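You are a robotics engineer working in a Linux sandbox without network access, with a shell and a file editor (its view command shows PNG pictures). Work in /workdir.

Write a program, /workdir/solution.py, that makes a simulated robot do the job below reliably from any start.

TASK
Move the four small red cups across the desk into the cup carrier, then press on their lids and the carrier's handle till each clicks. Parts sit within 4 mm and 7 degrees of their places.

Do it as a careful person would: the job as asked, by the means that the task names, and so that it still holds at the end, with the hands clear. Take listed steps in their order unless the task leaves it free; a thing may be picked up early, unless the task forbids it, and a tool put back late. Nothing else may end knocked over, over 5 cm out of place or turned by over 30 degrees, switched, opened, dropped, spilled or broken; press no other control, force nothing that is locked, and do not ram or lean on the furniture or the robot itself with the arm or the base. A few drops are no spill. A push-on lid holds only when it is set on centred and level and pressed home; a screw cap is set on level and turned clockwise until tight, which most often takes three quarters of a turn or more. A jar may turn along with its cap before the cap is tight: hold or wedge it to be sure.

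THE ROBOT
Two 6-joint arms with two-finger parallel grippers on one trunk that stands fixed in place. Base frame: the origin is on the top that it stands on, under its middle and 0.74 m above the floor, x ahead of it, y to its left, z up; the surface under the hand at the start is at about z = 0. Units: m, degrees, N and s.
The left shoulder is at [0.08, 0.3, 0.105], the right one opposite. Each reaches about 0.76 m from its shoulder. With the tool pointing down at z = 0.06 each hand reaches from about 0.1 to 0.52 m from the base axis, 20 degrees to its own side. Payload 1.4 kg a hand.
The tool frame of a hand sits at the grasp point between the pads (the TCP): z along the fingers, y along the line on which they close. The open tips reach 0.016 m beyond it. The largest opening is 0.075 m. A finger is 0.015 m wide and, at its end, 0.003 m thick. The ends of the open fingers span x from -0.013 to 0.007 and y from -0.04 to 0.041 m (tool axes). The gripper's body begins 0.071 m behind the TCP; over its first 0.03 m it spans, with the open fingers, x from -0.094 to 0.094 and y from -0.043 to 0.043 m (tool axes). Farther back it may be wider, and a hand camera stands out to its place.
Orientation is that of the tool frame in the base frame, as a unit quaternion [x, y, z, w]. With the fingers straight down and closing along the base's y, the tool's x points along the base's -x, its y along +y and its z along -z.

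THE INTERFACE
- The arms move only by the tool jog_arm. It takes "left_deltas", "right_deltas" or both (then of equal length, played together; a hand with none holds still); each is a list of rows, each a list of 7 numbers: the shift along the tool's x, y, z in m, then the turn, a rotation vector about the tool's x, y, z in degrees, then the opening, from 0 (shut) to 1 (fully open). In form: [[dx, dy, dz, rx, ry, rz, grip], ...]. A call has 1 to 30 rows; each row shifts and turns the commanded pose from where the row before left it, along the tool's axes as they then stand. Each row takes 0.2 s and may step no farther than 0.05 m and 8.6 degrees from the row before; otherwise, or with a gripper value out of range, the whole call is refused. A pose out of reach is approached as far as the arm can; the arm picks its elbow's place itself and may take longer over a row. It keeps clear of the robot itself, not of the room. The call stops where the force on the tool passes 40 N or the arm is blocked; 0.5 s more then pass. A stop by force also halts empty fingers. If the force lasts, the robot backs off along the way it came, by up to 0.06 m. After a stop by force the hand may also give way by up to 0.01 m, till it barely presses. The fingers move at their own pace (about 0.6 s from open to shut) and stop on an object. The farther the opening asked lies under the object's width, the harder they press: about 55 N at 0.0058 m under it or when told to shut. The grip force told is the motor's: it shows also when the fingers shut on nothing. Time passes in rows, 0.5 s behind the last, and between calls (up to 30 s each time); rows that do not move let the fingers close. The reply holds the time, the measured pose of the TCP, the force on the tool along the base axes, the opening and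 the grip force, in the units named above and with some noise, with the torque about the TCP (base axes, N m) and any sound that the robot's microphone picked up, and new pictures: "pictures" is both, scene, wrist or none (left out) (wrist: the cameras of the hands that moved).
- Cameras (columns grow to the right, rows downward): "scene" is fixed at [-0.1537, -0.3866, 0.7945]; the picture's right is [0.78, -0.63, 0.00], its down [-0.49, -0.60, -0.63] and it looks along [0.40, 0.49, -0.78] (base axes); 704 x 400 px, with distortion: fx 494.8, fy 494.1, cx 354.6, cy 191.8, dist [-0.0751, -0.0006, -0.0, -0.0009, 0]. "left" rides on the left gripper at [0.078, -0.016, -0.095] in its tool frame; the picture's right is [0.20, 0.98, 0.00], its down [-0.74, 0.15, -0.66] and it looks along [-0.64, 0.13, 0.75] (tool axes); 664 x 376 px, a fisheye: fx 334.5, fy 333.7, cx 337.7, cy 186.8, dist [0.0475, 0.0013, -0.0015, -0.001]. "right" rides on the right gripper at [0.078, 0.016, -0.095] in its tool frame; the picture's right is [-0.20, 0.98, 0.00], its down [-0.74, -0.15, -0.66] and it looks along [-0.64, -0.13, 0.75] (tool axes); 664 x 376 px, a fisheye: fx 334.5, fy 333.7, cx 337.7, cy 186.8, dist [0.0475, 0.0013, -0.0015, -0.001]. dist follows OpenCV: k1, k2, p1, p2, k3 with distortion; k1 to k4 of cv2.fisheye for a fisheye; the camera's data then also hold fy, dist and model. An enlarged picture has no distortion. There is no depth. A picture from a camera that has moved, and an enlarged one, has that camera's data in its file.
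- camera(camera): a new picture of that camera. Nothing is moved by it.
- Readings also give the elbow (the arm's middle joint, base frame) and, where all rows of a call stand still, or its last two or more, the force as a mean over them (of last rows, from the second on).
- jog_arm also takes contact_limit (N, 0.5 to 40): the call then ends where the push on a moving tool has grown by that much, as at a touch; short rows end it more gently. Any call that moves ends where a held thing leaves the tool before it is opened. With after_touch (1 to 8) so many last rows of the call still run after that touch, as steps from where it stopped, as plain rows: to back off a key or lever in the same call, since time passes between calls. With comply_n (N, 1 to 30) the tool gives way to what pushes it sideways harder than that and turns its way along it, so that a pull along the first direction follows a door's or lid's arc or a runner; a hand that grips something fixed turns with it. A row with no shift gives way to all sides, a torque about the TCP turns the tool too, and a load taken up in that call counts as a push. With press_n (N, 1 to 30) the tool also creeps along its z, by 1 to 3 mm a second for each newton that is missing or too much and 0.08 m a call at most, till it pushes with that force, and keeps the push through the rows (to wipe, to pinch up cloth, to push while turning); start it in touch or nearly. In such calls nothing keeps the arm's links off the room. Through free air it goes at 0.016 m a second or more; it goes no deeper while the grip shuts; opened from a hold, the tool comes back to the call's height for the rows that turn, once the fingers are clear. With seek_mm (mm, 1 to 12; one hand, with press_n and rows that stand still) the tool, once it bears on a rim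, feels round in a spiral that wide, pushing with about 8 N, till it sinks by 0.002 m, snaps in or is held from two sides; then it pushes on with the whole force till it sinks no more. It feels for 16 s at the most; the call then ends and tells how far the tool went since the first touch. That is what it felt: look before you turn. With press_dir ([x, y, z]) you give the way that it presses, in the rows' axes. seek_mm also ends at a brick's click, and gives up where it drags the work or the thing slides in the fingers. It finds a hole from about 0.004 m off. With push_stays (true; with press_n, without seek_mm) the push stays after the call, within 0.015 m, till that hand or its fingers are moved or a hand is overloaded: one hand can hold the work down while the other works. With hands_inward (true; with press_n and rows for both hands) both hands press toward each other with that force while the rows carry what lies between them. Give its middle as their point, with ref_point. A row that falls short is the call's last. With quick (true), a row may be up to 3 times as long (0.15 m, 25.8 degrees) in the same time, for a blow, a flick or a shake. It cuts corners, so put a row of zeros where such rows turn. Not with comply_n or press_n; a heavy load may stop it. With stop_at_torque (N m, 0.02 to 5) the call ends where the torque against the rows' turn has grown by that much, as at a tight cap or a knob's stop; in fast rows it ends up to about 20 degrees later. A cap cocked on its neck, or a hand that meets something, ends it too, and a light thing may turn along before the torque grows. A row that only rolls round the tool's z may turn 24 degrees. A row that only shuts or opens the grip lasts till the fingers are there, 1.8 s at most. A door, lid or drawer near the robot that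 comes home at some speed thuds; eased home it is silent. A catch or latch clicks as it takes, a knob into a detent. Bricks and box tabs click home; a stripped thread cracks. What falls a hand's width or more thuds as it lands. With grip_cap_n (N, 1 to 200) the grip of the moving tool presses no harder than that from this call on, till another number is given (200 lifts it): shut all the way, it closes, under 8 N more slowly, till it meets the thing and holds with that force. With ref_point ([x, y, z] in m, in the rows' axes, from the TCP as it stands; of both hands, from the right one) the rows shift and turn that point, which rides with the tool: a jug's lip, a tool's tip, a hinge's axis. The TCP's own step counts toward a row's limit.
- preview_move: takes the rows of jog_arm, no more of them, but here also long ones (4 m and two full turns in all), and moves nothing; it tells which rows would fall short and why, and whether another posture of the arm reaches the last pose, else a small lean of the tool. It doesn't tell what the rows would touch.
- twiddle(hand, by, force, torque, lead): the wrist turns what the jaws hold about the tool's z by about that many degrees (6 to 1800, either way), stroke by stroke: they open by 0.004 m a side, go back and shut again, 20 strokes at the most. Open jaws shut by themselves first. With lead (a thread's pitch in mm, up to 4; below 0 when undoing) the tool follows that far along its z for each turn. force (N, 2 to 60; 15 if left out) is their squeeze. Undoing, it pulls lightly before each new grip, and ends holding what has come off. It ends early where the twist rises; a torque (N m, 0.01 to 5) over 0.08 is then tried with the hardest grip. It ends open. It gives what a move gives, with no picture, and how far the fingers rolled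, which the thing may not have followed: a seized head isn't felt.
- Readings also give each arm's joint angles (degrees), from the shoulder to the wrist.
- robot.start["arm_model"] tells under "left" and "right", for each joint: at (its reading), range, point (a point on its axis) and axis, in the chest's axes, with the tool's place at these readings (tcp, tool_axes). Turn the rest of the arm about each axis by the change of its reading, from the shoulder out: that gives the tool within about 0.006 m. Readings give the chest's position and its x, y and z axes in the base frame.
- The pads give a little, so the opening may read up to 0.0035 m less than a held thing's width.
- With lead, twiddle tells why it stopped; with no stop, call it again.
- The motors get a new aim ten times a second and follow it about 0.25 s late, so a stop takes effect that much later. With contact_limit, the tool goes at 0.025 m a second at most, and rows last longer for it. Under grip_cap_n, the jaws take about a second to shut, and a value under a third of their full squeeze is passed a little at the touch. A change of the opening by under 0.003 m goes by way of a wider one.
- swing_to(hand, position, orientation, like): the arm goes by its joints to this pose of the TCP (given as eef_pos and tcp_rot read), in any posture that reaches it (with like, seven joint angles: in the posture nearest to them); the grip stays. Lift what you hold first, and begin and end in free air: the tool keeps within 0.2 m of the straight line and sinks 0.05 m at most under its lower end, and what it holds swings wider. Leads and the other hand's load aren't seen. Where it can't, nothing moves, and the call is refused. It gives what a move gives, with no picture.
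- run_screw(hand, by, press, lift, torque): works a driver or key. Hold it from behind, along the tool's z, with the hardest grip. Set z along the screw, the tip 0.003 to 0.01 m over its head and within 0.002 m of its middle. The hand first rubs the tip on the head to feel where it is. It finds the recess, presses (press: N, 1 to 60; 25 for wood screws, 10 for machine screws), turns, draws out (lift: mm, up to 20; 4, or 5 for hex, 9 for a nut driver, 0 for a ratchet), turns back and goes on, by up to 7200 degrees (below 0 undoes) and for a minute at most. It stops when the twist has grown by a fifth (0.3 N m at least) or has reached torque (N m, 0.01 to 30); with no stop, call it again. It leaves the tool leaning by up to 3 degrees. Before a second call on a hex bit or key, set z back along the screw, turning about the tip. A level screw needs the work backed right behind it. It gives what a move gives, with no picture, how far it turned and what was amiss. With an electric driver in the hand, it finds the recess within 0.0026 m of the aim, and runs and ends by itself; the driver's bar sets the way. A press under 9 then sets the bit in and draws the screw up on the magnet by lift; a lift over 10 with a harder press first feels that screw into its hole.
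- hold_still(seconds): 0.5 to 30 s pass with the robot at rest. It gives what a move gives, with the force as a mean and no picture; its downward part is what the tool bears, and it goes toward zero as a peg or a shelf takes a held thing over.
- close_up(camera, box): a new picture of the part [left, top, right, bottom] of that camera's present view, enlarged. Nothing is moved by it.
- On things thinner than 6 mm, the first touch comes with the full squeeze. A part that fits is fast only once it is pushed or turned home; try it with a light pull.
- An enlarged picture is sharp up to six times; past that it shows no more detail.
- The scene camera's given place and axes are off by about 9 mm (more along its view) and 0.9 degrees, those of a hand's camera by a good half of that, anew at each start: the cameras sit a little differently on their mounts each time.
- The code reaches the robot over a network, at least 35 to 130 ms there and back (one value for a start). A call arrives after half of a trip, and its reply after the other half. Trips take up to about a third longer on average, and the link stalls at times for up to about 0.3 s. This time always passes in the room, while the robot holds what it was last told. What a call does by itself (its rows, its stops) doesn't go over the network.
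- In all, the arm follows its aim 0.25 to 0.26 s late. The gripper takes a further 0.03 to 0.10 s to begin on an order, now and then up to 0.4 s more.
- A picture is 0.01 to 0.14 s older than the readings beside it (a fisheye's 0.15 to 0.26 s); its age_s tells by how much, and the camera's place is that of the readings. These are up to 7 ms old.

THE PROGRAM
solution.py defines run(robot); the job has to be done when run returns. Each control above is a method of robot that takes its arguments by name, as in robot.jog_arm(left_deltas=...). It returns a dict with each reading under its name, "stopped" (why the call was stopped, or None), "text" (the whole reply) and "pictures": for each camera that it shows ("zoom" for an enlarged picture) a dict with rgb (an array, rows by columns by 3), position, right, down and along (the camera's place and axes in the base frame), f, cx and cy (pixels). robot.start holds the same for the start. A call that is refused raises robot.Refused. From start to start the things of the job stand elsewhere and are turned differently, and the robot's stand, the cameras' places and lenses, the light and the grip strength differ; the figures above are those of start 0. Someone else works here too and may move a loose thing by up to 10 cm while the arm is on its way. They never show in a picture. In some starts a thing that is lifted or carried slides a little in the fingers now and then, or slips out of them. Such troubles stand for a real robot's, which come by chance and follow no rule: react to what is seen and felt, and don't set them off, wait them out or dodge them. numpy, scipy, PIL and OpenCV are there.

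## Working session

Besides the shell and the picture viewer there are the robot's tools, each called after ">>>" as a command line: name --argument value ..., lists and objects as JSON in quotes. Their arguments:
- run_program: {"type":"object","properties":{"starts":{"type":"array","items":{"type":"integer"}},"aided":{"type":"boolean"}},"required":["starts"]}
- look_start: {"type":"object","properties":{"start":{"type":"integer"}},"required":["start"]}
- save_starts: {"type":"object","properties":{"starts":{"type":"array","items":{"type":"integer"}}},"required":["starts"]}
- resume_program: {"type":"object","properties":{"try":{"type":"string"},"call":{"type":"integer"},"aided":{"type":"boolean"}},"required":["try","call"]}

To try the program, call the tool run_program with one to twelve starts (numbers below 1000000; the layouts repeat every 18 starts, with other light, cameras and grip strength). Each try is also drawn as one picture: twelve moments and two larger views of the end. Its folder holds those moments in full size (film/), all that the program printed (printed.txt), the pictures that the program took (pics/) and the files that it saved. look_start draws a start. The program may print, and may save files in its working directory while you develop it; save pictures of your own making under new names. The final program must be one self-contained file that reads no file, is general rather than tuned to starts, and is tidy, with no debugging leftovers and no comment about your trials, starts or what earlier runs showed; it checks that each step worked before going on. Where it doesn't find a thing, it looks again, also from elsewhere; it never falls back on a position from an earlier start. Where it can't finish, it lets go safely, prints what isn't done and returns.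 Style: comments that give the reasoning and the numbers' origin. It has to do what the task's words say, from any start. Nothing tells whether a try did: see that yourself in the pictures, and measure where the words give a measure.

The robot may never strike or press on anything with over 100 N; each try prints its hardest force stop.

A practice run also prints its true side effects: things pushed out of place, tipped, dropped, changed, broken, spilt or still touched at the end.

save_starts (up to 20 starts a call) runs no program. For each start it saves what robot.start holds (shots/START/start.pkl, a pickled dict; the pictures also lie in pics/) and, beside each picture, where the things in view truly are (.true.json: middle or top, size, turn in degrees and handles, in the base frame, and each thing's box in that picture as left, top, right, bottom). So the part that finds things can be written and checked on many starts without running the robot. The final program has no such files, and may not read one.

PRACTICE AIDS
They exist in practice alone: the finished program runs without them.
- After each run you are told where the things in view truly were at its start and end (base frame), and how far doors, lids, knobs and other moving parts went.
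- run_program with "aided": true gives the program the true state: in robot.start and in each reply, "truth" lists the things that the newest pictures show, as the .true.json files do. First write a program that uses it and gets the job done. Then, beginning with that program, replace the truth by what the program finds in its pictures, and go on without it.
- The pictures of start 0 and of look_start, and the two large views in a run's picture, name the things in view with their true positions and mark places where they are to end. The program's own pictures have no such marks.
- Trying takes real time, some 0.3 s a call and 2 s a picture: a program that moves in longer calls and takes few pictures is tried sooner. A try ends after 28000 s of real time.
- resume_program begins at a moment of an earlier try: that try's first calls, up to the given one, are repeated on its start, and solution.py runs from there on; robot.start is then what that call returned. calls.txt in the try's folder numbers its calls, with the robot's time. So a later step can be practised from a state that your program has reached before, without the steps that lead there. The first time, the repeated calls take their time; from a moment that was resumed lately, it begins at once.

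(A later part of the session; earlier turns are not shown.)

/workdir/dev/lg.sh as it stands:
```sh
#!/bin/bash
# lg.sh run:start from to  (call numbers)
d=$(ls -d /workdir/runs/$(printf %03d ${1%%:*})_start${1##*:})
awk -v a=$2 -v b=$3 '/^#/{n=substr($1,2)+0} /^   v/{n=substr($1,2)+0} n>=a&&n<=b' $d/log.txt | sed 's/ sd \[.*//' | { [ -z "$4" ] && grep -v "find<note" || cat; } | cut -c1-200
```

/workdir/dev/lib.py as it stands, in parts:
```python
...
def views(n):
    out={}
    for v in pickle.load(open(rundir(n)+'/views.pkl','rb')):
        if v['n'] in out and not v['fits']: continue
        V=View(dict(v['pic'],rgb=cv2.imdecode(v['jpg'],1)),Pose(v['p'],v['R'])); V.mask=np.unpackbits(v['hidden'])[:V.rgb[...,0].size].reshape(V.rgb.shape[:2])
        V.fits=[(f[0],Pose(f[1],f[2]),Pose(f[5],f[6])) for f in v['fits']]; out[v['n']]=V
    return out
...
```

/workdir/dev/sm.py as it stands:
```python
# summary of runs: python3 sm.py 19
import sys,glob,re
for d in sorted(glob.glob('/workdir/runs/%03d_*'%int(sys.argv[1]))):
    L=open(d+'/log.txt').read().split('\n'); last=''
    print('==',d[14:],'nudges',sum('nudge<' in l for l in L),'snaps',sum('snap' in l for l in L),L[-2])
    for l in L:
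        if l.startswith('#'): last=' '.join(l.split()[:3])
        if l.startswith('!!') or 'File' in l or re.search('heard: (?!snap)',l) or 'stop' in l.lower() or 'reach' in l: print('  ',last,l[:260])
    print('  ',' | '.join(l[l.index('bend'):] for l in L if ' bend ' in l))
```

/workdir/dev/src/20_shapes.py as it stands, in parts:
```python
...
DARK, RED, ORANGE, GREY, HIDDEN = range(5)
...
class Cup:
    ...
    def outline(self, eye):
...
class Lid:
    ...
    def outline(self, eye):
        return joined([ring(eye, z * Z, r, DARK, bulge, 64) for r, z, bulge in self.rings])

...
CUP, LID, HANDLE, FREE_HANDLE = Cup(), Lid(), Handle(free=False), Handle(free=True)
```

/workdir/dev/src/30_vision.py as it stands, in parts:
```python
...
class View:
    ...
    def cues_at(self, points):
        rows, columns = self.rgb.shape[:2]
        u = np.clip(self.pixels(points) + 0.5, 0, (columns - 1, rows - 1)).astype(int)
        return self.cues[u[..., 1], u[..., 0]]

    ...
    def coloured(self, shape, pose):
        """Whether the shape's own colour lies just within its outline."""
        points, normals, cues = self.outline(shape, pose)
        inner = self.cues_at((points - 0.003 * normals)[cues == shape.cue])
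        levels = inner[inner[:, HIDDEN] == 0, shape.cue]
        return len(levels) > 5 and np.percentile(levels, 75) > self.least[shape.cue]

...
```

```bash
cd /workdir/dev; ./lg.sh 19:8 0 45
```

```text
#1 1.6 l move<survey n5 [376.3,293.5,178.6] F [-2.1,0.3,-3.8] gap 75.0 0N  err [-1.0,0.3,-1.6] rot [-0.1,-7.2,-0.0]
#2 3.2 r move<survey n5 [378.2,-294.7,180.3] F [0.2,0.9,-1.9] gap 75.0 0N  err [0.4,-0.0,0.1] rot [0.1,-7.3,0.0]
#3 5.6 r move<go n9 [258.2,-392.5,179.5] F [4.1,0.2,3.6] gap 75.0 0N  err [-1.0,0.7,-0.5] rot [-0.4,0.2,0.2]
#4 8.0 l move<go n9 [229.6,361.5,180.1] F [3.9,-0.7,2.6] gap 75.0 0N  err [0.8,-0.3,0.1] rot [0.1,-0.2,-0.2]
#5 8.8 l wake<use n1 [229.6,361.5,180.0] F [3.3,-0.6,2.8] gap 75.0 0N 
#7 11.4 l move<go n10 [236.9,268.9,179.7] F [-2.9,3.4,-4.5] gap 75.0 0N  err [-0.4,0.8,-0.3] rot [-0.4,0.1,-0.8]
#8 12.2 l wake<use n1 [236.9,268.9,179.8] F [-2.3,2.5,-4.8] gap 75.0 0N 
#10 14.9 l move<go n10 [199.6,183.8,179.3] F [-0.6,4.1,-4.4] gap 75.0 0N  err [1.8,-0.3,-0.7] rot [0.3,-0.0,1.2]
#11 15.7 l wake<use n1 [199.7,183.4,179.3] F [-1.9,4.1,-4.2] gap 75.0 0N 
   v12 calibrate<wake fingers [-8.6,-0.1,-3.5] d [-8.6,-0.1,-3.5] tilt [-0.1,-0.0] yaw 0.1 sup 0.98/0.66 seen 1.00
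   v12 find<find_carrier carrier [264.4,49.1,0.0] d [8.4,-6.9,-10.0] tilt [1.2,2.5] yaw -3.8 sup 0.92/0.64 seen 0.80
   v13 glance<survey carrier [290.6,35.4,24.5] d [18.5,-10.1,14.5] tilt [-0.4,-0.7] yaw 89.4 sup 0.98/0.79 seen 1.00
#14 36.1 l move<go n6 [168.5,212.5,144.7] F [0.3,-0.2,2.0] gap 75.0 0N  err [0.1,-1.3,0.3] rot [0.4,-0.3,-0.1]
#16 45.0 l move<go n15 [161.2,209.8,128.8] F [2.9,0.0,2.9] gap 75.0 0N  err [-2.3,-1.5,1.4] rot [-0.3,0.4,-0.1]
   v17 follow<take cup [177.1,212.5,13.7] d [9.2,1.9,2.1] tilt [-0.3,0.4] yaw -0.0 sup 0.08/0.05 seen 1.00
!! a cup is not where it was follow<take
#18 46.6 l recover<persist n4 [161.4,209.7,128.7] F [4.1,0.4,3.2] gap 75.0 0N 
#19 47.8 l fingers<let_go n3 [161.3,209.7,128.6] F [2.5,0.0,3.0] gap 75.0 0N 
#20 49.5 l move<let_go n6 [161.5,210.4,174.1] F [-3.0,1.1,-4.9] gap 75.0 0N  err [-0.1,0.1,-1.8] rot [0.1,0.0,-0.0]
#21 50.7 l fingers<let_go n3 [161.4,210.6,174.3] F [-2.3,2.3,-4.3] gap 75.0 0N 
#23 57.6 l move<go n15 [238.9,85.3,186.4] F [-3.2,5.3,-5.0] gap 75.0 0N  err [-0.5,2.1,0.6] rot [0.3,-0.3,0.3]
   v24 track<review carrier [280.0,48.8,11.3] d [7.9,3.4,1.3] tilt [-0.2,0.2] yaw 86.0 sup 0.97/0.71 seen 0.93
   v24 sits<review cup [319.5,4.1,12.4] d [-0.5,1.2,-2.5] tilt [-2.9,1.6] yaw 86.0 sup 0.06/0.04 seen 1.00
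   v24 sits<review cup [234.5,8.9,15.3] d [0.5,0.0,0.2] tilt [-0.2,0.7] yaw 86.0 sup 0.04/0.03 seen 0.96
   v24 sits<review cup [326.6,88.3,15.0] d [0.6,-0.5,0.5] tilt [0.6,0.8] yaw 86.0 sup 0.05/0.03 seen 0.97
   v24 sits<review cup [239.4,96.1,14.1] d [-0.6,1.2,-0.7] tilt [-2.0,-0.4] yaw 86.0 sup 0.07/0.05 seen 0.79
#25 63.5 l move<go n11 [211.5,220.3,143.7] F [2.7,-2.4,3.2] gap 75.0 0N  err [0.1,-2.7,1.0] rot [-0.3,0.1,-0.7]
#27 70.4 l move<go n11 [226.1,210.6,128.1] F [4.7,-0.3,2.8] gap 75.0 0N  err [-1.2,-0.9,0.8] rot [-0.3,0.1,-0.1]
   v28 follow<take cup [232.6,213.4,10.0] d [0.7,2.7,-1.5] tilt [0.4,-0.4] yaw 0.0 sup 0.95/0.80 seen 1.00
#29 72.2 l move<settle n5 [227.6,211.7,105.7] F [2.7,-1.6,2.2] gap 75.0 0N  err [-0.3,-1.9,0.0] rot [-0.3,-0.1,0.0]
   v30 follow<take cup [230.7,214.6,10.2] d [-1.9,1.3,0.2] tilt [0.6,-0.1] yaw 0.0 sup 0.94/0.78 seen 1.00
#31 74.2 l move<settle n6 [225.6,215.4,78.0] F [-0.4,-0.7,3.1] gap 75.0 0N  err [-0.7,0.7,-0.7] rot [0.4,0.1,-0.2]
   v32 follow<take cup [230.0,214.6,9.6] d [-0.7,-0.1,-0.5] tilt [0.5,0.1] yaw 0.0 sup 0.90/0.67 seen 0.97
#33 76.7 l fingers<take n3 [226.6,214.9,77.6] F [0.1,-1.0,2.9] gap 52.4 4N grip_cap_n=6 
#34 77.7 l take<fetch n2 [226.6,214.9,77.6] F [1.2,-0.5,3.6] gap 52.4 4N 
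#35 79.3 l move<take n5 [225.7,215.4,105.7] F [0.0,0.7,-3.7] gap 52.4 4N  err [-0.7,0.4,-0.1] rot [0.1,-0.3,-0.1]
   v36 inspect<take held0.890 [229.3,215.9,38.3] d [-1.4,1.3,1.1] tilt [0.3,-0.2] yaw -13.1 sup 0.53/0.25 seen 0.73
   v36 inspect<take held0.905 [229.4,215.6,38.2] d [-1.3,1.0,1.1] tilt [0.1,-0.1] yaw -13.1 sup 0.57/0.29 seen 0.73
   v36 inspect<take held0.920 [229.6,215.4,38.0] d [-1.2,0.8,0.8] tilt [-0.0,-0.1] yaw -13.1 sup 0.69/0.43 seen 0.71
   v36 inspect<take held0.935 [229.5,215.1,38.0] d [-1.2,0.5,0.8] tilt [-0.2,-0.0] yaw -13.1 sup 0.90/0.55 seen 0.71
   v36 inspect<take held0.950 [230.2,215.1,37.6] d [-0.6,0.5,0.4] tilt [-0.2,0.0] yaw -13.1 sup 0.89/0.70 seen 0.70
   v36 inspect<take held0.965 [231.2,215.0,37.1] d [0.5,0.4,-0.1] tilt [-0.3,-0.1] yaw -13.0 sup 0.82/0.50 seen 0.70
   v36 inspect<take held0.980 [232.8,214.9,36.4] d [2.1,0.3,-0.7] tilt [-0.4,-0.5] yaw -13.1 sup 0.71/0.46 seen 0.70
   v36 inspect<take held0.995 [234.0,214.9,36.0] d [3.3,0.3,-1.2] tilt [-0.4,-0.7] yaw -13.1 sup 0.76/0.47 seen 0.70
#37 83.4 l move<go n15 [318.9,4.5,141.6] F [-4.6,4.9,-3.4] gap 52.4 4N  err [2.5,-0.5,0.7] rot [0.3,-0.0,0.6]
   v38 inspect<align held0.950 [323.5,3.2,73.7] d [-0.0,-0.1,0.1] tilt [-0.0,0.2] yaw -48.0 sup 0.98/0.62 seen 0.70
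   v38 track<align carrier [286.6,54.4,10.6] d [6.6,5.5,-0.7] tilt [-0.2,0.1] yaw 85.9 sup 1.00/0.83 seen 0.28
#39 85.0 l move<settle n4 [322.8,10.4,121.0] F [5.3,-7.5,2.6] gap 52.4 4N  err [-1.5,-1.3,-2.3] rot [0.1,0.2,-0.3] off [-1.3,1.7,39.2]
#40 86.4 l nudge<settle n4 [324.2,11.0,121.2] F [2.5,-6.4,1.0] gap 52.4 4N  e 1.5 1.7 went [-0.2,0.0,-0.1,-0.0,0.0,-0.1]
   v41 track<align carrier [286.2,54.6,10.8] d [-0.4,0.3,0.3] tilt [-0.2,-0.1] yaw 86.2 sup 1.00/0.82 seen 0.29
#42 88.1 l move<enter n5 [322.9,9.8,110.3] F [6.7,-6.7,2.7] gap 52.4 5N  err [0.3,-1.2,0.6] rot [-0.0,0.2,-0.1] off [-1.2,-0.1,28.1]
#43 89.9 l move<lower n6 [322.6,10.0,86.6] F [5.6,-7.2,1.8] gap 52.4 4N  err [-0.1,-1.0,1.8] rot [-0.0,0.1,-0.1] off [-1.1,0.1,4.8]
   v44 inspect<lower held0.950 [327.4,7.4,19.2] d [0.5,-0.9,0.3] tilt [-1.1,-0.5] yaw -48.3 sup 0.64/0.45 seen 0.71
   v44 inspect<lower held0.950 [341.2,-9.3,22.1] d [-4.7,4.1,-4.7] tilt [-20.1,-17.0] yaw -48.9 sup 0.27/0.15 seen 0.79
   v44 inspect<lower held0.950 [339.8,-8.2,21.8] d [-1.6,0.0,-1.9] tilt [-17.5,-14.8] yaw -48.8 sup 0.21/0.10 seen 0.76
   v44 inspect<lower held0.950 [336.9,-6.8,24.1] d [0.2,-4.0,2.8] tilt [-9.7,-7.5] yaw -48.6 sup 0.37/0.21 seen 0.68
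   v44 inspect<lower held0.950 [327.7,7.1,19.1] d [-4.2,4.4,-0.7] tilt [-1.2,-0.6] yaw -48.3 sup 0.64/0.42 seen 0.71
   v44 inspect<lower held0.950 [327.3,7.4,19.2] d [0.4,-0.9,0.3] tilt [-1.1,-0.5] yaw -48.3 sup 0.64/0.45 seen 0.71
   v44 inspect<lower held0.950 [324.8,10.2,14.2] d [2.9,-3.6,-4.7] tilt [2.8,3.5] yaw -48.2 sup 0.36/0.17 seen 0.73
   v44 inspect<lower held0.950 [319.4,16.7,23.7] d [2.5,-2.8,4.1] tilt [9.3,8.4] yaw -48.0 sup 0.22/0.13 seen 0.68
   v44 inspect<lower held0.950 [310.9,28.8,15.2] d [-1.1,3.9,-5.9] tilt [12.5,11.6] yaw -47.9 sup 0.20/0.09 seen 0.74
   v44 inspect<lower held0.950 [305.5,34.5,16.5] d [-1.7,4.3,-6.9] tilt [16.1,15.2] yaw -47.8 sup 0.12/0.07 seen 0.77
   v44 track<lower carrier [287.0,53.7,10.5] d [0.8,-0.9,-0.3] tilt [-0.1,-0.4] yaw 86.5 sup 0.91/0.66 seen 0.39
#45 92.1 l fingers<let_go n3 [322.5,10.4,86.4] F [7.3,-6.6,1.7] gap 65.5 0N 
```

```bash
cd /workdir/dev; python3 sm.py 19 | cut -c1-200; ./lg.sh 19:0 30 110 | grep -v "sup 0.[0-3]" | cut -c1-190
```

```text
== 019_start0 nudges 18 snaps 2 cpu 130 calls 264
   #30 68.3 l !! the carrier is not where it was align<put
   #73 126.8 l !! the cup did not go home put<work
   #217 349.5 l !! a lid is not where it was fetch<work
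   bend [3.9,0.3,-0.1] offset [0.0,0.0,0.6] mount [70.8,-11.9,-85.1] clicks 1 fric [1.1,1.0,0.7,1.0,1.1,1.0] | bend [-1.8,-0.9,0.2] offset [5.5,-14.3,9.3] mount [78.4,15.5,-99.9] clicks 1 fric [1.0,1.
== 019_start16 nudges 15 snaps 5 cpu 68 calls 265
   #64 109.2 l !! a cup is not where it was fetch<work
   bend [-2.3,2.5,-0.4] offset [0.0,0.0,4.1] mount [75.0,-16.6,-96.0] clicks 5 fric [1.1,1.1,0.9,1.1,1.3,1.1] | bend [0.0,0.0,0.0] offset [0.0,0.0,0.0] mount [78.0,15.6,-95.0] clicks 0 fric [1.0,1.0,1
== 019_start33 nudges 20 snaps 5 cpu 61 calls 267
   #65 107.8 l !! a cup is not where it was fetch<work
   bend [-2.1,0.4,-0.1] offset [0.0,0.0,3.6] mount [75.6,-7.8,-90.4] clicks 5 fric [0.8,1.1,0.5,0.4,1.1,1.0] | bend [0.0,0.0,0.0] offset [0.0,0.0,0.0] mount [77.8,15.8,-94.8] clicks 0 fric [1.0,1.0,1.
== 019_start8 nudges 10 snaps 1 cpu 133 calls 234
   #16 45.0 l !! a cup is not where it was follow<take
   #162 260.0 l !! the lid does not sit in the fingers as it should inspect<take
   #168 270.6 l !! the lid does not sit in the fingers as it should inspect<align
   bend [-2.7,0.7,-0.1] offset [0.0,0.0,4.1] mount [85.7,-16.8,-91.5] clicks 1 fric [1.2,1.1,0.7,1.0,1.0,1.0] | bend [1.4,2.5,-0.4] offset [3.0,4.3,1.1] mount [75.1,19.8,-84.1] clicks 0 fric [1.0,1.0,
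#30 68.3 l move<go n16 [331.8,7.4,146.6] F [-6.0,7.5,-4.4] gap 50.7 6N  err [2.8,3.4,1.2] rot [0.2,-0.3,0.9]
   v31 inspect<align held0.935 [336.1,6.2,73.6] d [-0.2,-0.0,0.4] tilt [-0.1,-0.3] yaw -46.2 sup 0.91/0.55 seen 0.72
!! the carrier is not where it was align<put
#32 69.9 l recover<persist n4 [331.5,7.5,146.6] F [-5.4,6.9,-4.8] gap 50.7 7N 
#33 71.2 l move<recover n4 [331.7,7.8,167.9] F [-5.4,6.9,-4.8] gap 50.7 7N  err [-0.1,0.3,1.4] rot [-0.2,-0.2,-0.2]
#34 73.6 l move<go n9 [253.1,80.4,187.9] F [5.8,-5.1,4.4] gap 50.5 6N  err [-0.2,0.1,-1.5] rot [0.3,0.5,-0.0]
   v35 track<review carrier [274.4,32.0,14.4] d [-12.9,-11.3,4.4] tilt [-0.5,-0.2] yaw 93.1 sup 0.97/0.67 seen 0.41
#36 76.4 l move<go n10 [315.2,-7.8,151.2] F [6.1,-6.8,3.5] gap 50.5 6N  err [-1.3,-1.2,0.9] rot [0.3,0.2,0.1]
   v37 inspect<align held0.935 [319.0,-9.3,78.3] d [0.1,0.3,0.3] tilt [-0.5,-0.5] yaw -49.4 sup 0.91/0.59 seen 0.73
   v37 track<align carrier [269.8,25.5,18.8] d [-4.6,-6.5,4.4] tilt [-0.8,-0.4] yaw 93.2 sup 1.00/0.76 seen 0.15
#38 78.0 l move<settle n4 [312.5,-12.7,137.5] F [6.2,-6.8,3.3] gap 50.5 6N  err [0.8,0.1,-0.2] rot [-0.2,-0.2,0.2] off [-0.2,-1.1,41.3]
   v39 track<align carrier [268.1,25.3,18.0] d [-1.8,-0.3,-0.8] tilt [-1.1,-0.5] yaw 93.4 sup 1.00/0.82 seen 0.17
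#40 79.5 l nudge<settle n4 [310.2,-12.7,135.8] F [4.1,-4.5,1.9] gap 50.5 6N  e 4.1 4.2 went [0.3,-0.2,0.6,-0.1,0.0,0.2]
   v41 track<align carrier [267.4,25.9,17.4] d [-0.7,0.6,-0.6] tilt [-1.1,-0.3] yaw 93.2 sup 1.00/0.78 seen 0.19
#42 81.0 l nudge<settle n4 [309.9,-12.7,135.8] F [5.7,-6.4,3.0] gap 50.5 6N  e 2.1 2.3 went [0.1,-0.2,0.2,-0.0,-0.1,0.1]
#43 82.4 l nudge<settle n4 [308.6,-11.9,133.3] F [5.8,-5.9,3.8] gap 50.5 6N  e 1.2 1.4 went [0.1,-0.0,0.5,-0.1,-0.0,0.0]
   v44 track<align carrier [267.7,26.3,17.3] d [0.3,0.4,-0.1] tilt [-1.2,-0.2] yaw 93.0 sup 1.00/0.82 seen 0.21
#45 84.1 l move<enter n5 [309.8,-11.8,123.2] F [5.0,-7.0,3.4] gap 50.5 6N  err [-1.2,-0.9,1.0] rot [-0.0,0.1,-0.1] off [-0.9,1.4,28.4]
#46 85.9 l move<lower n6 [309.8,-11.6,101.2] F [4.6,-7.3,2.0] gap 50.5 6N  err [-1.6,-0.5,3.8] rot [-0.1,0.2,-0.3] off [-0.7,1.8,6.8]
   v47 inspect<lower held0.935 [313.1,-16.0,29.3] d [1.1,-0.9,0.9] tilt [-2.4,-1.4] yaw -49.9 sup 0.63/0.43 seen 0.72
   v47 inspect<lower held0.935 [317.4,-25.0,35.5] d [-4.3,1.8,4.7] tilt [-9.8,-5.8] yaw -49.9 sup 0.47/0.24 seen 0.68
   v47 inspect<lower held0.935 [315.0,-19.6,27.9] d [-2.0,1.4,-1.3] tilt [-3.8,-1.8] yaw -49.9 sup 0.53/0.33 seen 0.71
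   v47 inspect<lower held0.935 [313.1,-16.0,29.3] d [1.1,-0.9,0.9] tilt [-2.4,-1.4] yaw -49.9 sup 0.63/0.43 seen 0.72
   v47 track<lower carrier [268.2,26.4,17.2] d [0.5,0.1,-0.1] tilt [-1.2,-0.3] yaw 93.4 sup 0.93/0.66 seen 0.25
#48 87.9 l fingers<let_go n3 [310.1,-11.8,98.4] F [4.9,-7.3,1.7] gap 63.6 0N 
#49 89.5 l move<let_go n5 [310.1,-11.4,134.9] F [-5.9,5.6,-3.4] gap 63.6 0N  err [-0.1,0.2,-2.1] rot [-0.1,-0.1,-0.0]
#50 90.8 l fingers<let_go n3 [309.7,-11.2,134.9] F [-4.6,3.4,-3.0] gap 74.7 0N 
   v51 track<put carrier [267.6,26.4,16.4] d [-0.6,-0.0,-0.7] tilt [-1.0,-0.2] yaw 93.0 sup 0.89/0.63 seen 0.44
   v51 sits<put cup [312.7,-14.6,20.8] d [-0.2,-0.3,-0.0] tilt [-1.2,0.0] yaw 93.0 sup 0.75/0.57 seen 0.88
#52 95.9 l move<go n20 [223.6,333.9,146.2] F [3.5,-0.6,2.0] gap 74.7 0N  err [-2.9,-0.6,-1.3] rot [-0.2,0.1,-0.8]
#54 100.7 l move<go n9 [237.4,346.8,131.7] F [3.4,-0.6,2.6] gap 74.7 0N  err [1.1,-0.6,1.4] rot [-0.4,0.0,1.0]
   v55 follow<take cup [244.5,349.0,12.4] d [4.2,1.0,1.5] tilt [0.1,-0.3] yaw -0.0 sup 0.93/0.81 seen 0.91
#56 102.4 l move<settle n5 [239.9,349.0,110.9] F [4.3,-0.8,3.4] gap 74.7 0N  err [0.1,0.6,-0.9] rot [0.1,-0.2,-0.0]
   v57 follow<take cup [243.4,348.4,12.6] d [-1.1,-0.5,0.2] tilt [0.1,-0.2] yaw -0.0 sup 0.90/0.74 seen 0.97
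#58 104.1 l move<settle n5 [238.6,346.0,86.3] F [0.7,3.4,3.0] gap 74.7 0N  err [-0.5,-1.0,1.5] rot [0.1,-0.5,0.4]
   v59 follow<take cup [243.1,347.8,12.4] d [-0.3,-0.7,-0.2] tilt [0.0,-0.1] yaw -0.0 sup 0.82/0.62 seen 0.96
#60 106.6 l fingers<take n3 [238.7,346.2,86.0] F [-1.2,1.4,2.8] gap 52.4 6N grip_cap_n=6 
#61 107.5 l take<fetch n2 [238.8,346.2,86.0] F [-0.7,1.7,3.3] gap 52.4 6N 
#62 109.1 l move<take n5 [238.0,345.5,112.0] F [-3.1,0.7,-4.4] gap 52.4 5N  err [-0.7,-0.7,-2.0] rot [-0.2,0.6,-0.1]
   v63 inspect<take held0.890 [237.0,345.4,40.0] d [-4.4,-1.7,1.8] tilt [-0.2,1.6] yaw 15.1 sup 0.68/0.34 seen 0.75
   v63 inspect<take held0.905 [238.2,345.9,39.4] d [-3.2,-1.2,1.1] tilt [-0.2,1.3] yaw 15.0 sup 0.77/0.41 seen 0.74
   v63 inspect<take held0.920 [239.0,346.2,38.9] d [-2.4,-0.9,0.7] tilt [-0.2,1.1] yaw 15.1 sup 0.70/0.46 seen 0.74
   v63 inspect<take held0.935 [240.2,346.7,38.2] d [-1.2,-0.3,-0.0] tilt [-0.1,0.8] yaw 15.0 sup 0.87/0.62 seen 0.73
   v63 inspect<take held0.950 [240.7,347.0,37.8] d [-0.8,-0.1,-0.4] tilt [-0.1,0.8] yaw 15.1 sup 0.88/0.66 seen 0.72
   v63 inspect<take held0.965 [241.1,347.4,37.4] d [-0.3,0.3,-0.8] tilt [-0.1,0.7] yaw 15.1 sup 0.84/0.45 seen 0.72
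   v63 inspect<take held0.980 [241.6,347.7,37.1] d [0.2,0.7,-1.1] tilt [-0.1,0.6] yaw 15.1 sup 0.65/0.36 seen 0.72
   v63 inspect<take held0.995 [243.4,348.2,36.2] d [2.0,1.1,-2.0] tilt [-0.1,0.0] yaw 15.1 sup 0.81/0.35 seen 0.72
#64 115.3 l move<go n25 [224.9,-12.0,151.8] F [-3.1,6.7,-4.8] gap 50.9 8N  err [-0.0,3.6,-1.3] rot [0.7,-0.3,-0.1]
   v65 inspect<align held0.950 [226.5,-13.2,74.3] d [-1.2,1.3,-3.5] tilt [0.6,1.2] yaw -62.8 sup 0.47/0.34 seen 0.74
   v65 inspect<align held0.950 [228.0,-15.7,63.3] d [0.3,-1.2,-14.4] tilt [-0.3,0.9] yaw -62.8 sup 0.75/0.42 seen 0.84
   v65 inspect<align held0.950 [224.7,-7.4,76.5] d [0.6,0.1,-1.4] tilt [6.3,2.8] yaw -62.9 sup 0.41/0.27 seen 0.72
   v65 inspect<align held0.950 [224.1,-5.6,77.2] d [3.5,-5.0,-1.5] tilt [11.1,4.5] yaw -63.0 sup 0.44/0.24 seen 0.71
   v65 track<align carrier [264.0,30.6,16.2] d [-3.7,4.3,-0.3] tilt [-0.8,-0.0] yaw 93.2 sup 0.86/0.61 seen 0.50
#66 117.4 l nudge<settle n4 [222.1,-12.1,152.1] F [-1.9,4.6,-3.3] gap 50.9 8N  e 3.5 3.6 went [0.5,0.0,-0.2,0.5,0.0,0.0]
#67 118.8 l nudge<settle n4 [222.0,-12.2,152.2] F [0.0,4.4,-2.4] gap 50.9 9N  e 1.0 1.5 went [0.0,0.0,-0.0,0.0,0.0,0.0]
#68 120.1 l nudge<settle n4 [221.4,-11.6,152.1] F [-1.2,4.5,-2.8] gap 50.9 9N  e 1.0 1.6 went [0.0,0.1,-0.1,0.3,-0.0,-0.1]
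   v69 track<align carrier [264.8,29.5,16.0] d [0.9,-1.2,-0.2] tilt [-1.0,-0.2] yaw 93.2 sup 0.86/0.60 seen 0.53
#70 122.1 l move<enter n6 [220.4,-15.4,140.6] F [5.0,-5.6,3.7] gap 50.9 8N  err [0.1,-4.8,4.4] rot [-1.5,-0.4,0.1] off [-7.2,-0.4,32.0]
#71 123.4 l move<enter n4 [222.3,-15.5,139.1] F [0.9,-1.0,4.6] gap 50.9 8N  err [0.5,-5.6,5.9] rot [-1.7,-0.5,0.0] off [-8.4,-0.9,30.5]
#72 125.0 l move<enter n5 [224.1,-17.4,137.0] F [0.6,-2.6,6.0] gap 50.9 8N  err [2.2,-7.5,7.1] rot [-2.2,-0.8,-0.0] off [-11.2,-2.9,28.7]
#73 126.8 l move<lower n6 [231.2,-32.6,125.3] F [1.5,-2.8,5.5] gap 50.9 7N  err [10.3,-21.8,13.9] rot [-5.6,-2.8,0.1] off [-31.5,-13.0,17.6]
   v74 inspect<lower held0.950 [226.5,-18.9,37.1] d [-0.9,2.5,-0.9] tilt [13.3,5.4] yaw -63.0 sup 0.42/0.31 seen 0.64
   v74 inspect<lower held0.950 [224.0,-16.7,46.9] d [0.8,-3.5,7.3] tilt [16.5,8.6] yaw -63.0 sup 0.57/0.35 seen 0.57
   v74 track<lower carrier [260.9,29.5,18.1] d [-3.9,0.1,2.1] tilt [-1.3,0.4] yaw 93.1 sup 0.74/0.46 seen 0.49
!! the cup did not go home put<work
#75 128.8 l recover<persist n4 [231.3,-32.5,125.1] F [1.2,-1.4,5.3] gap 50.9 8N 
#76 130.6 l move<recover n6 [222.3,-13.0,150.5] F [-2.2,6.4,-4.3] gap 50.9 8N  err [-9.1,19.4,-14.7] rot [6.0,2.7,0.1]
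#77 133.0 l move<go n9 [230.2,68.5,188.3] F [2.5,-5.1,3.7] gap 50.9 9N  err [-1.1,-1.6,-1.1] rot [-0.0,0.1,0.1]
   v78 track<review carrier [271.8,32.9,14.7] d [10.9,3.4,-3.5] tilt [-1.3,-0.0] yaw 92.7 sup 0.92/0.65 seen 0.38
#79 136.4 l move<go n13 [224.5,-2.2,160.5] F [2.4,-4.1,3.4] gap 50.9 8N  err [-1.5,1.2,2.5] rot [-0.0,0.0,-0.0]
   v80 inspect<align held0.950 [239.7,-31.0,84.5] d [-2.2,1.9,-2.7] tilt [-17.8,-7.3] yaw -61.5 sup 0.43/0.23 seen 0.74
   v80 inspect<align held0.950 [237.7,-28.8,78.6] d [-0.4,-2.8,-5.5] tilt [-13.0,-4.2] yaw -61.6 sup 0.77/0.43 seen 0.69
   v80 inspect<align held0.950 [234.0,-22.7,86.1] d [-0.2,-3.8,4.5] tilt [-9.4,-1.9] yaw -61.6 sup 0.46/0.21 seen 0.66
   v80 track<align carrier [264.3,25.2,25.0] d [-7.5,-7.7,10.4] tilt [-2.2,0.8] yaw 93.3 sup 0.78/0.49 seen 0.45
#81 138.8 l move<settle n5 [219.8,-8.3,155.7] F [-1.3,6.2,-4.6] gap 50.9 8N  err [-0.2,-0.3,-2.5] rot [0.1,0.3,0.1] off [-0.1,0.5,39.0]
   v82 track<align carrier [260.7,32.1,20.1] d [-3.6,6.9,-4.9] tilt [-1.4,0.9] yaw 92.7 sup 0.79/0.49 seen 0.49
#83 140.1 l move<settle n3 [215.3,-3.7,151.4] F [3.4,-4.9,2.6] gap 50.9 8N  err [-0.8,-1.1,1.3] rot [-0.3,0.1,0.2] off [-1.5,1.1,39.8]
#84 141.4 l nudge<settle n4 [216.4,-3.3,151.4] F [4.1,-4.9,2.7] gap 50.9 8N  e 2.3 2.3 went [0.0,0.0,-0.0,-0.0,0.5,0.0]
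   v85 track<align carrier [263.2,29.6,20.6] d [2.5,-2.5,0.6] tilt [-1.6,0.7] yaw 92.8 sup 0.77/0.45 seen 0.54
#86 142.9 l nudge<settle n4 [216.5,-2.4,150.7] F [4.6,-5.0,3.9] gap 50.9 8N  e 2.5 2.5 went [0.1,-0.6,0.8,-0.5,0.3,0.2]
#87 144.3 l nudge<settle n4 [216.7,-2.6,150.7] F [2.6,-2.6,1.8] gap 50.9 8N  e 3.2 3.2 went [0.1,0.0,-0.0,-0.1,0.2,0.0]
#88 145.7 l nudge<settle n4 [217.5,-4.5,151.6] F [1.9,-2.4,0.6] gap 50.9 8N  e 2.9 2.9 went [-0.0,0.0,-0.0,-0.5,-0.1,0.0]
   v89 track<align carrier [263.5,29.3,20.8] d [0.3,-0.3,0.2] tilt [-1.5,0.7] yaw 92.9 sup 0.78/0.48 seen 0.53
#90 147.4 l move<enter n5 [218.7,-8.4,143.5] F [0.1,0.3,2.8] gap 50.9 8N  err [0.8,-2.3,4.2] rot [-0.6,-0.4,0.2] off [-3.4,-1.2,31.7]
#91 148.7 l move<enter n4 [219.1,-6.7,138.9] F [-0.3,0.1,2.7] gap 50.9 8N  err [0.1,-1.1,2.6] rot [-0.4,-0.2,0.1] off [-1.7,-0.3,27.1]
#92 150.5 l move<lower n6 [219.2,-7.8,118.7] F [-0.2,0.1,2.6] gap 50.9 8N  err [0.8,-1.5,3.9] rot [-0.8,-0.4,0.0] off [-2.8,-1.3,7.0]
   v93 inspect<lower held0.950 [225.0,-19.4,33.0] d [-0.0,-0.7,0.1] tilt [-2.9,0.3] yaw -61.3 sup 0.72/0.45 seen 0.69
   v93 track<lower carrier [263.4,28.8,20.8] d [-0.1,-0.5,-0.0] tilt [-1.7,0.8] yaw 93.1 sup 0.80/0.52 seen 0.51
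#94 152.1 l fingers<let_go n3 [219.4,-7.6,118.5] F [-1.7,-0.3,2.2] gap 63.8 0N 
#95 153.4 l move<let_go n4 [219.4,-5.6,137.9] F [-0.5,-0.1,-4.0] gap 63.8 0N  err [-0.8,1.6,-3.6] rot [0.6,0.3,-0.0]
#96 154.8 l fingers<let_go n3 [218.9,-5.3,139.6] F [0.0,-1.5,-2.9] gap 74.9 0N 
   v97 track<put carrier [263.9,29.1,20.7] d [0.5,0.3,-0.1] tilt [-1.7,0.8] yaw 92.8 sup 0.88/0.59 seen 0.73
   v97 sits<put cup [223.0,-15.9,26.2] d [-0.0,0.1,0.0] tilt [-1.7,0.8] yaw 92.8 sup 0.90/0.67 seen 0.74
#98 160.2 l move<go n22 [311.1,336.1,144.8] F [-4.8,-2.2,-4.6] gap 74.9 0N  err [-4.7,0.5,-0.7] rot [-0.3,0.3,-0.7]
#100 163.7 l move<go n6 [362.7,333.8,132.2] F [5.2,2.1,3.0] gap 74.9 0N  err [1.6,-0.1,2.0] rot [-0.5,-0.6,1.1]
   v101 follow<take cup [368.7,331.3,12.9] d [3.5,-3.9,2.2] tilt [-0.1,-0.3] yaw -0.0 sup 0.94/0.76 seen 0.88
#102 165.4 l move<settle n5 [364.7,329.6,113.8] F [0.3,0.9,3.6] gap 74.9 0N  err [0.6,-0.9,1.8] rot [0.1,-0.2,-0.1]
   v103 follow<take cup [367.6,330.6,12.2] d [-1.1,-0.7,-0.7] tilt [0.0,-0.3] yaw -0.0 sup 0.87/0.71 seen 0.94
#104 167.3 l move<settle n6 [361.6,329.4,83.9] F [0.3,1.2,3.1] gap 74.9 0N  err [-1.5,-0.2,-0.2] rot [0.0,-0.2,-0.2]
   v105 follow<take cup [368.1,330.9,12.1] d [0.5,0.3,-0.1] tilt [0.0,-0.3] yaw -0.0 sup 0.85/0.58 seen 0.95
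#106 170.2 l fingers<take n3 [361.9,329.7,82.9] F [-1.0,0.9,3.2] gap 51.5 5N grip_cap_n=6 
#107 171.1 l take<fetch n2 [361.9,329.7,82.9] F [-0.5,0.8,3.2] gap 51.5 5N 
#108 172.8 l move<take n5 [359.7,329.4,107.5] F [-0.6,0.5,-2.9] gap 51.3 5N  err [-2.2,-0.2,-3.6] rot [-0.1,1.0,-0.0]
   v109 inspect<take held0.890 [361.4,330.8,36.9] d [-3.1,-0.5,1.8] tilt [0.3,1.5] yaw 6.3 sup 0.55/0.32 seen 0.73
   v109 inspect<take held0.905 [362.8,331.1,36.2] d [-1.6,-0.2,1.1] tilt [0.4,1.1] yaw 6.3 sup 0.57/0.31 seen 0.71
   v109 inspect<take held0.920 [363.0,330.8,36.2] d [-1.5,-0.5,1.1] tilt [0.2,1.0] yaw 6.3 sup 0.65/0.33 seen 0.70
   v109 inspect<take held0.935 [363.2,330.6,36.1] d [-1.3,-0.7,1.0] tilt [0.0,1.0] yaw 6.1 sup 0.78/0.55 seen 0.70
   v109 inspect<take held0.950 [363.5,330.8,35.8] d [-0.9,-0.6,0.7] tilt [-0.1,1.0] yaw 6.3 sup 0.88/0.66 seen 0.70
   v109 inspect<take held0.965 [364.2,331.0,35.1] d [-0.3,-0.3,0.0] tilt [-0.1,1.0] yaw 6.3 sup 0.88/0.49 seen 0.69
   v109 inspect<take held0.980 [365.4,331.3,34.8] d [0.9,-0.0,-0.4] tilt [-0.1,0.6] yaw 6.3 sup 0.73/0.38 seen 0.69
   v109 inspect<take held0.995 [366.6,331.6,34.1] d [2.1,0.2,-1.0] tilt [-0.1,0.3] yaw 6.2 sup 0.84/0.45 seen 0.69
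#110 177.8 l move<go n18 [303.5,80.1,150.6] F [-5.0,4.4,-5.0] gap 51.3 5N  err [1.1,2.6,-1.4] rot [0.9,-0.6,0.3]
```

```bash
cd /workdir/dev; cat > t18.py <<'E'
from lib import *
V=views('19:8'); v=V[185]; v.cues[...,HIDDEN]=v.mask
for name,p,g in v.fits:
    if name in('Cup','Lid'):
        sh={'Cup':CUP,'Lid':LID}[name]
        pts,n,c=v.outline(sh,p); inner=v.cues_at((pts-0.003*n)[c==sh.cue]); lv=inner[inner[:,HIDDEN]==0,sh.cue]
        print(name,p.p*1e3,len(lv),np.percentile(lv,75) if len(lv) else None,v.coloured(sh,p))
E
python3 t18.py; python3 show.py 19:8 1.3 1 185
```

```text
Lid [327.6  89.4  82.8] 82 -4.6633835 True
Cup [320.6   4.3  14.2] 82 1.3731695 True
Cup [234.8   9.8  14.2] 77 1.4363995 True
Cup [240.6  96.5  13.6] 29 0.26972717 False
Cup [234.9   9.4  13.9] 78 1.4592419 True
Cup [320.7   4.2  14.1] 81 1.3875686 True
Lid [ 250.  -206.9    8. ] 83 -4.6856613 True
```

View /workdir/dev/a.png

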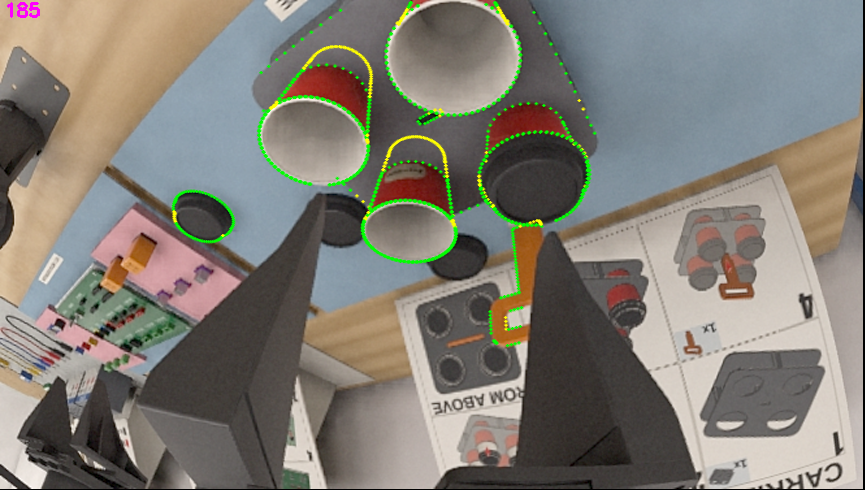

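```bash
cd /workdir/dev; python3 show.py 19:0 1.0 2 63r 65r 69r 74r
```

```text
(no output)
```

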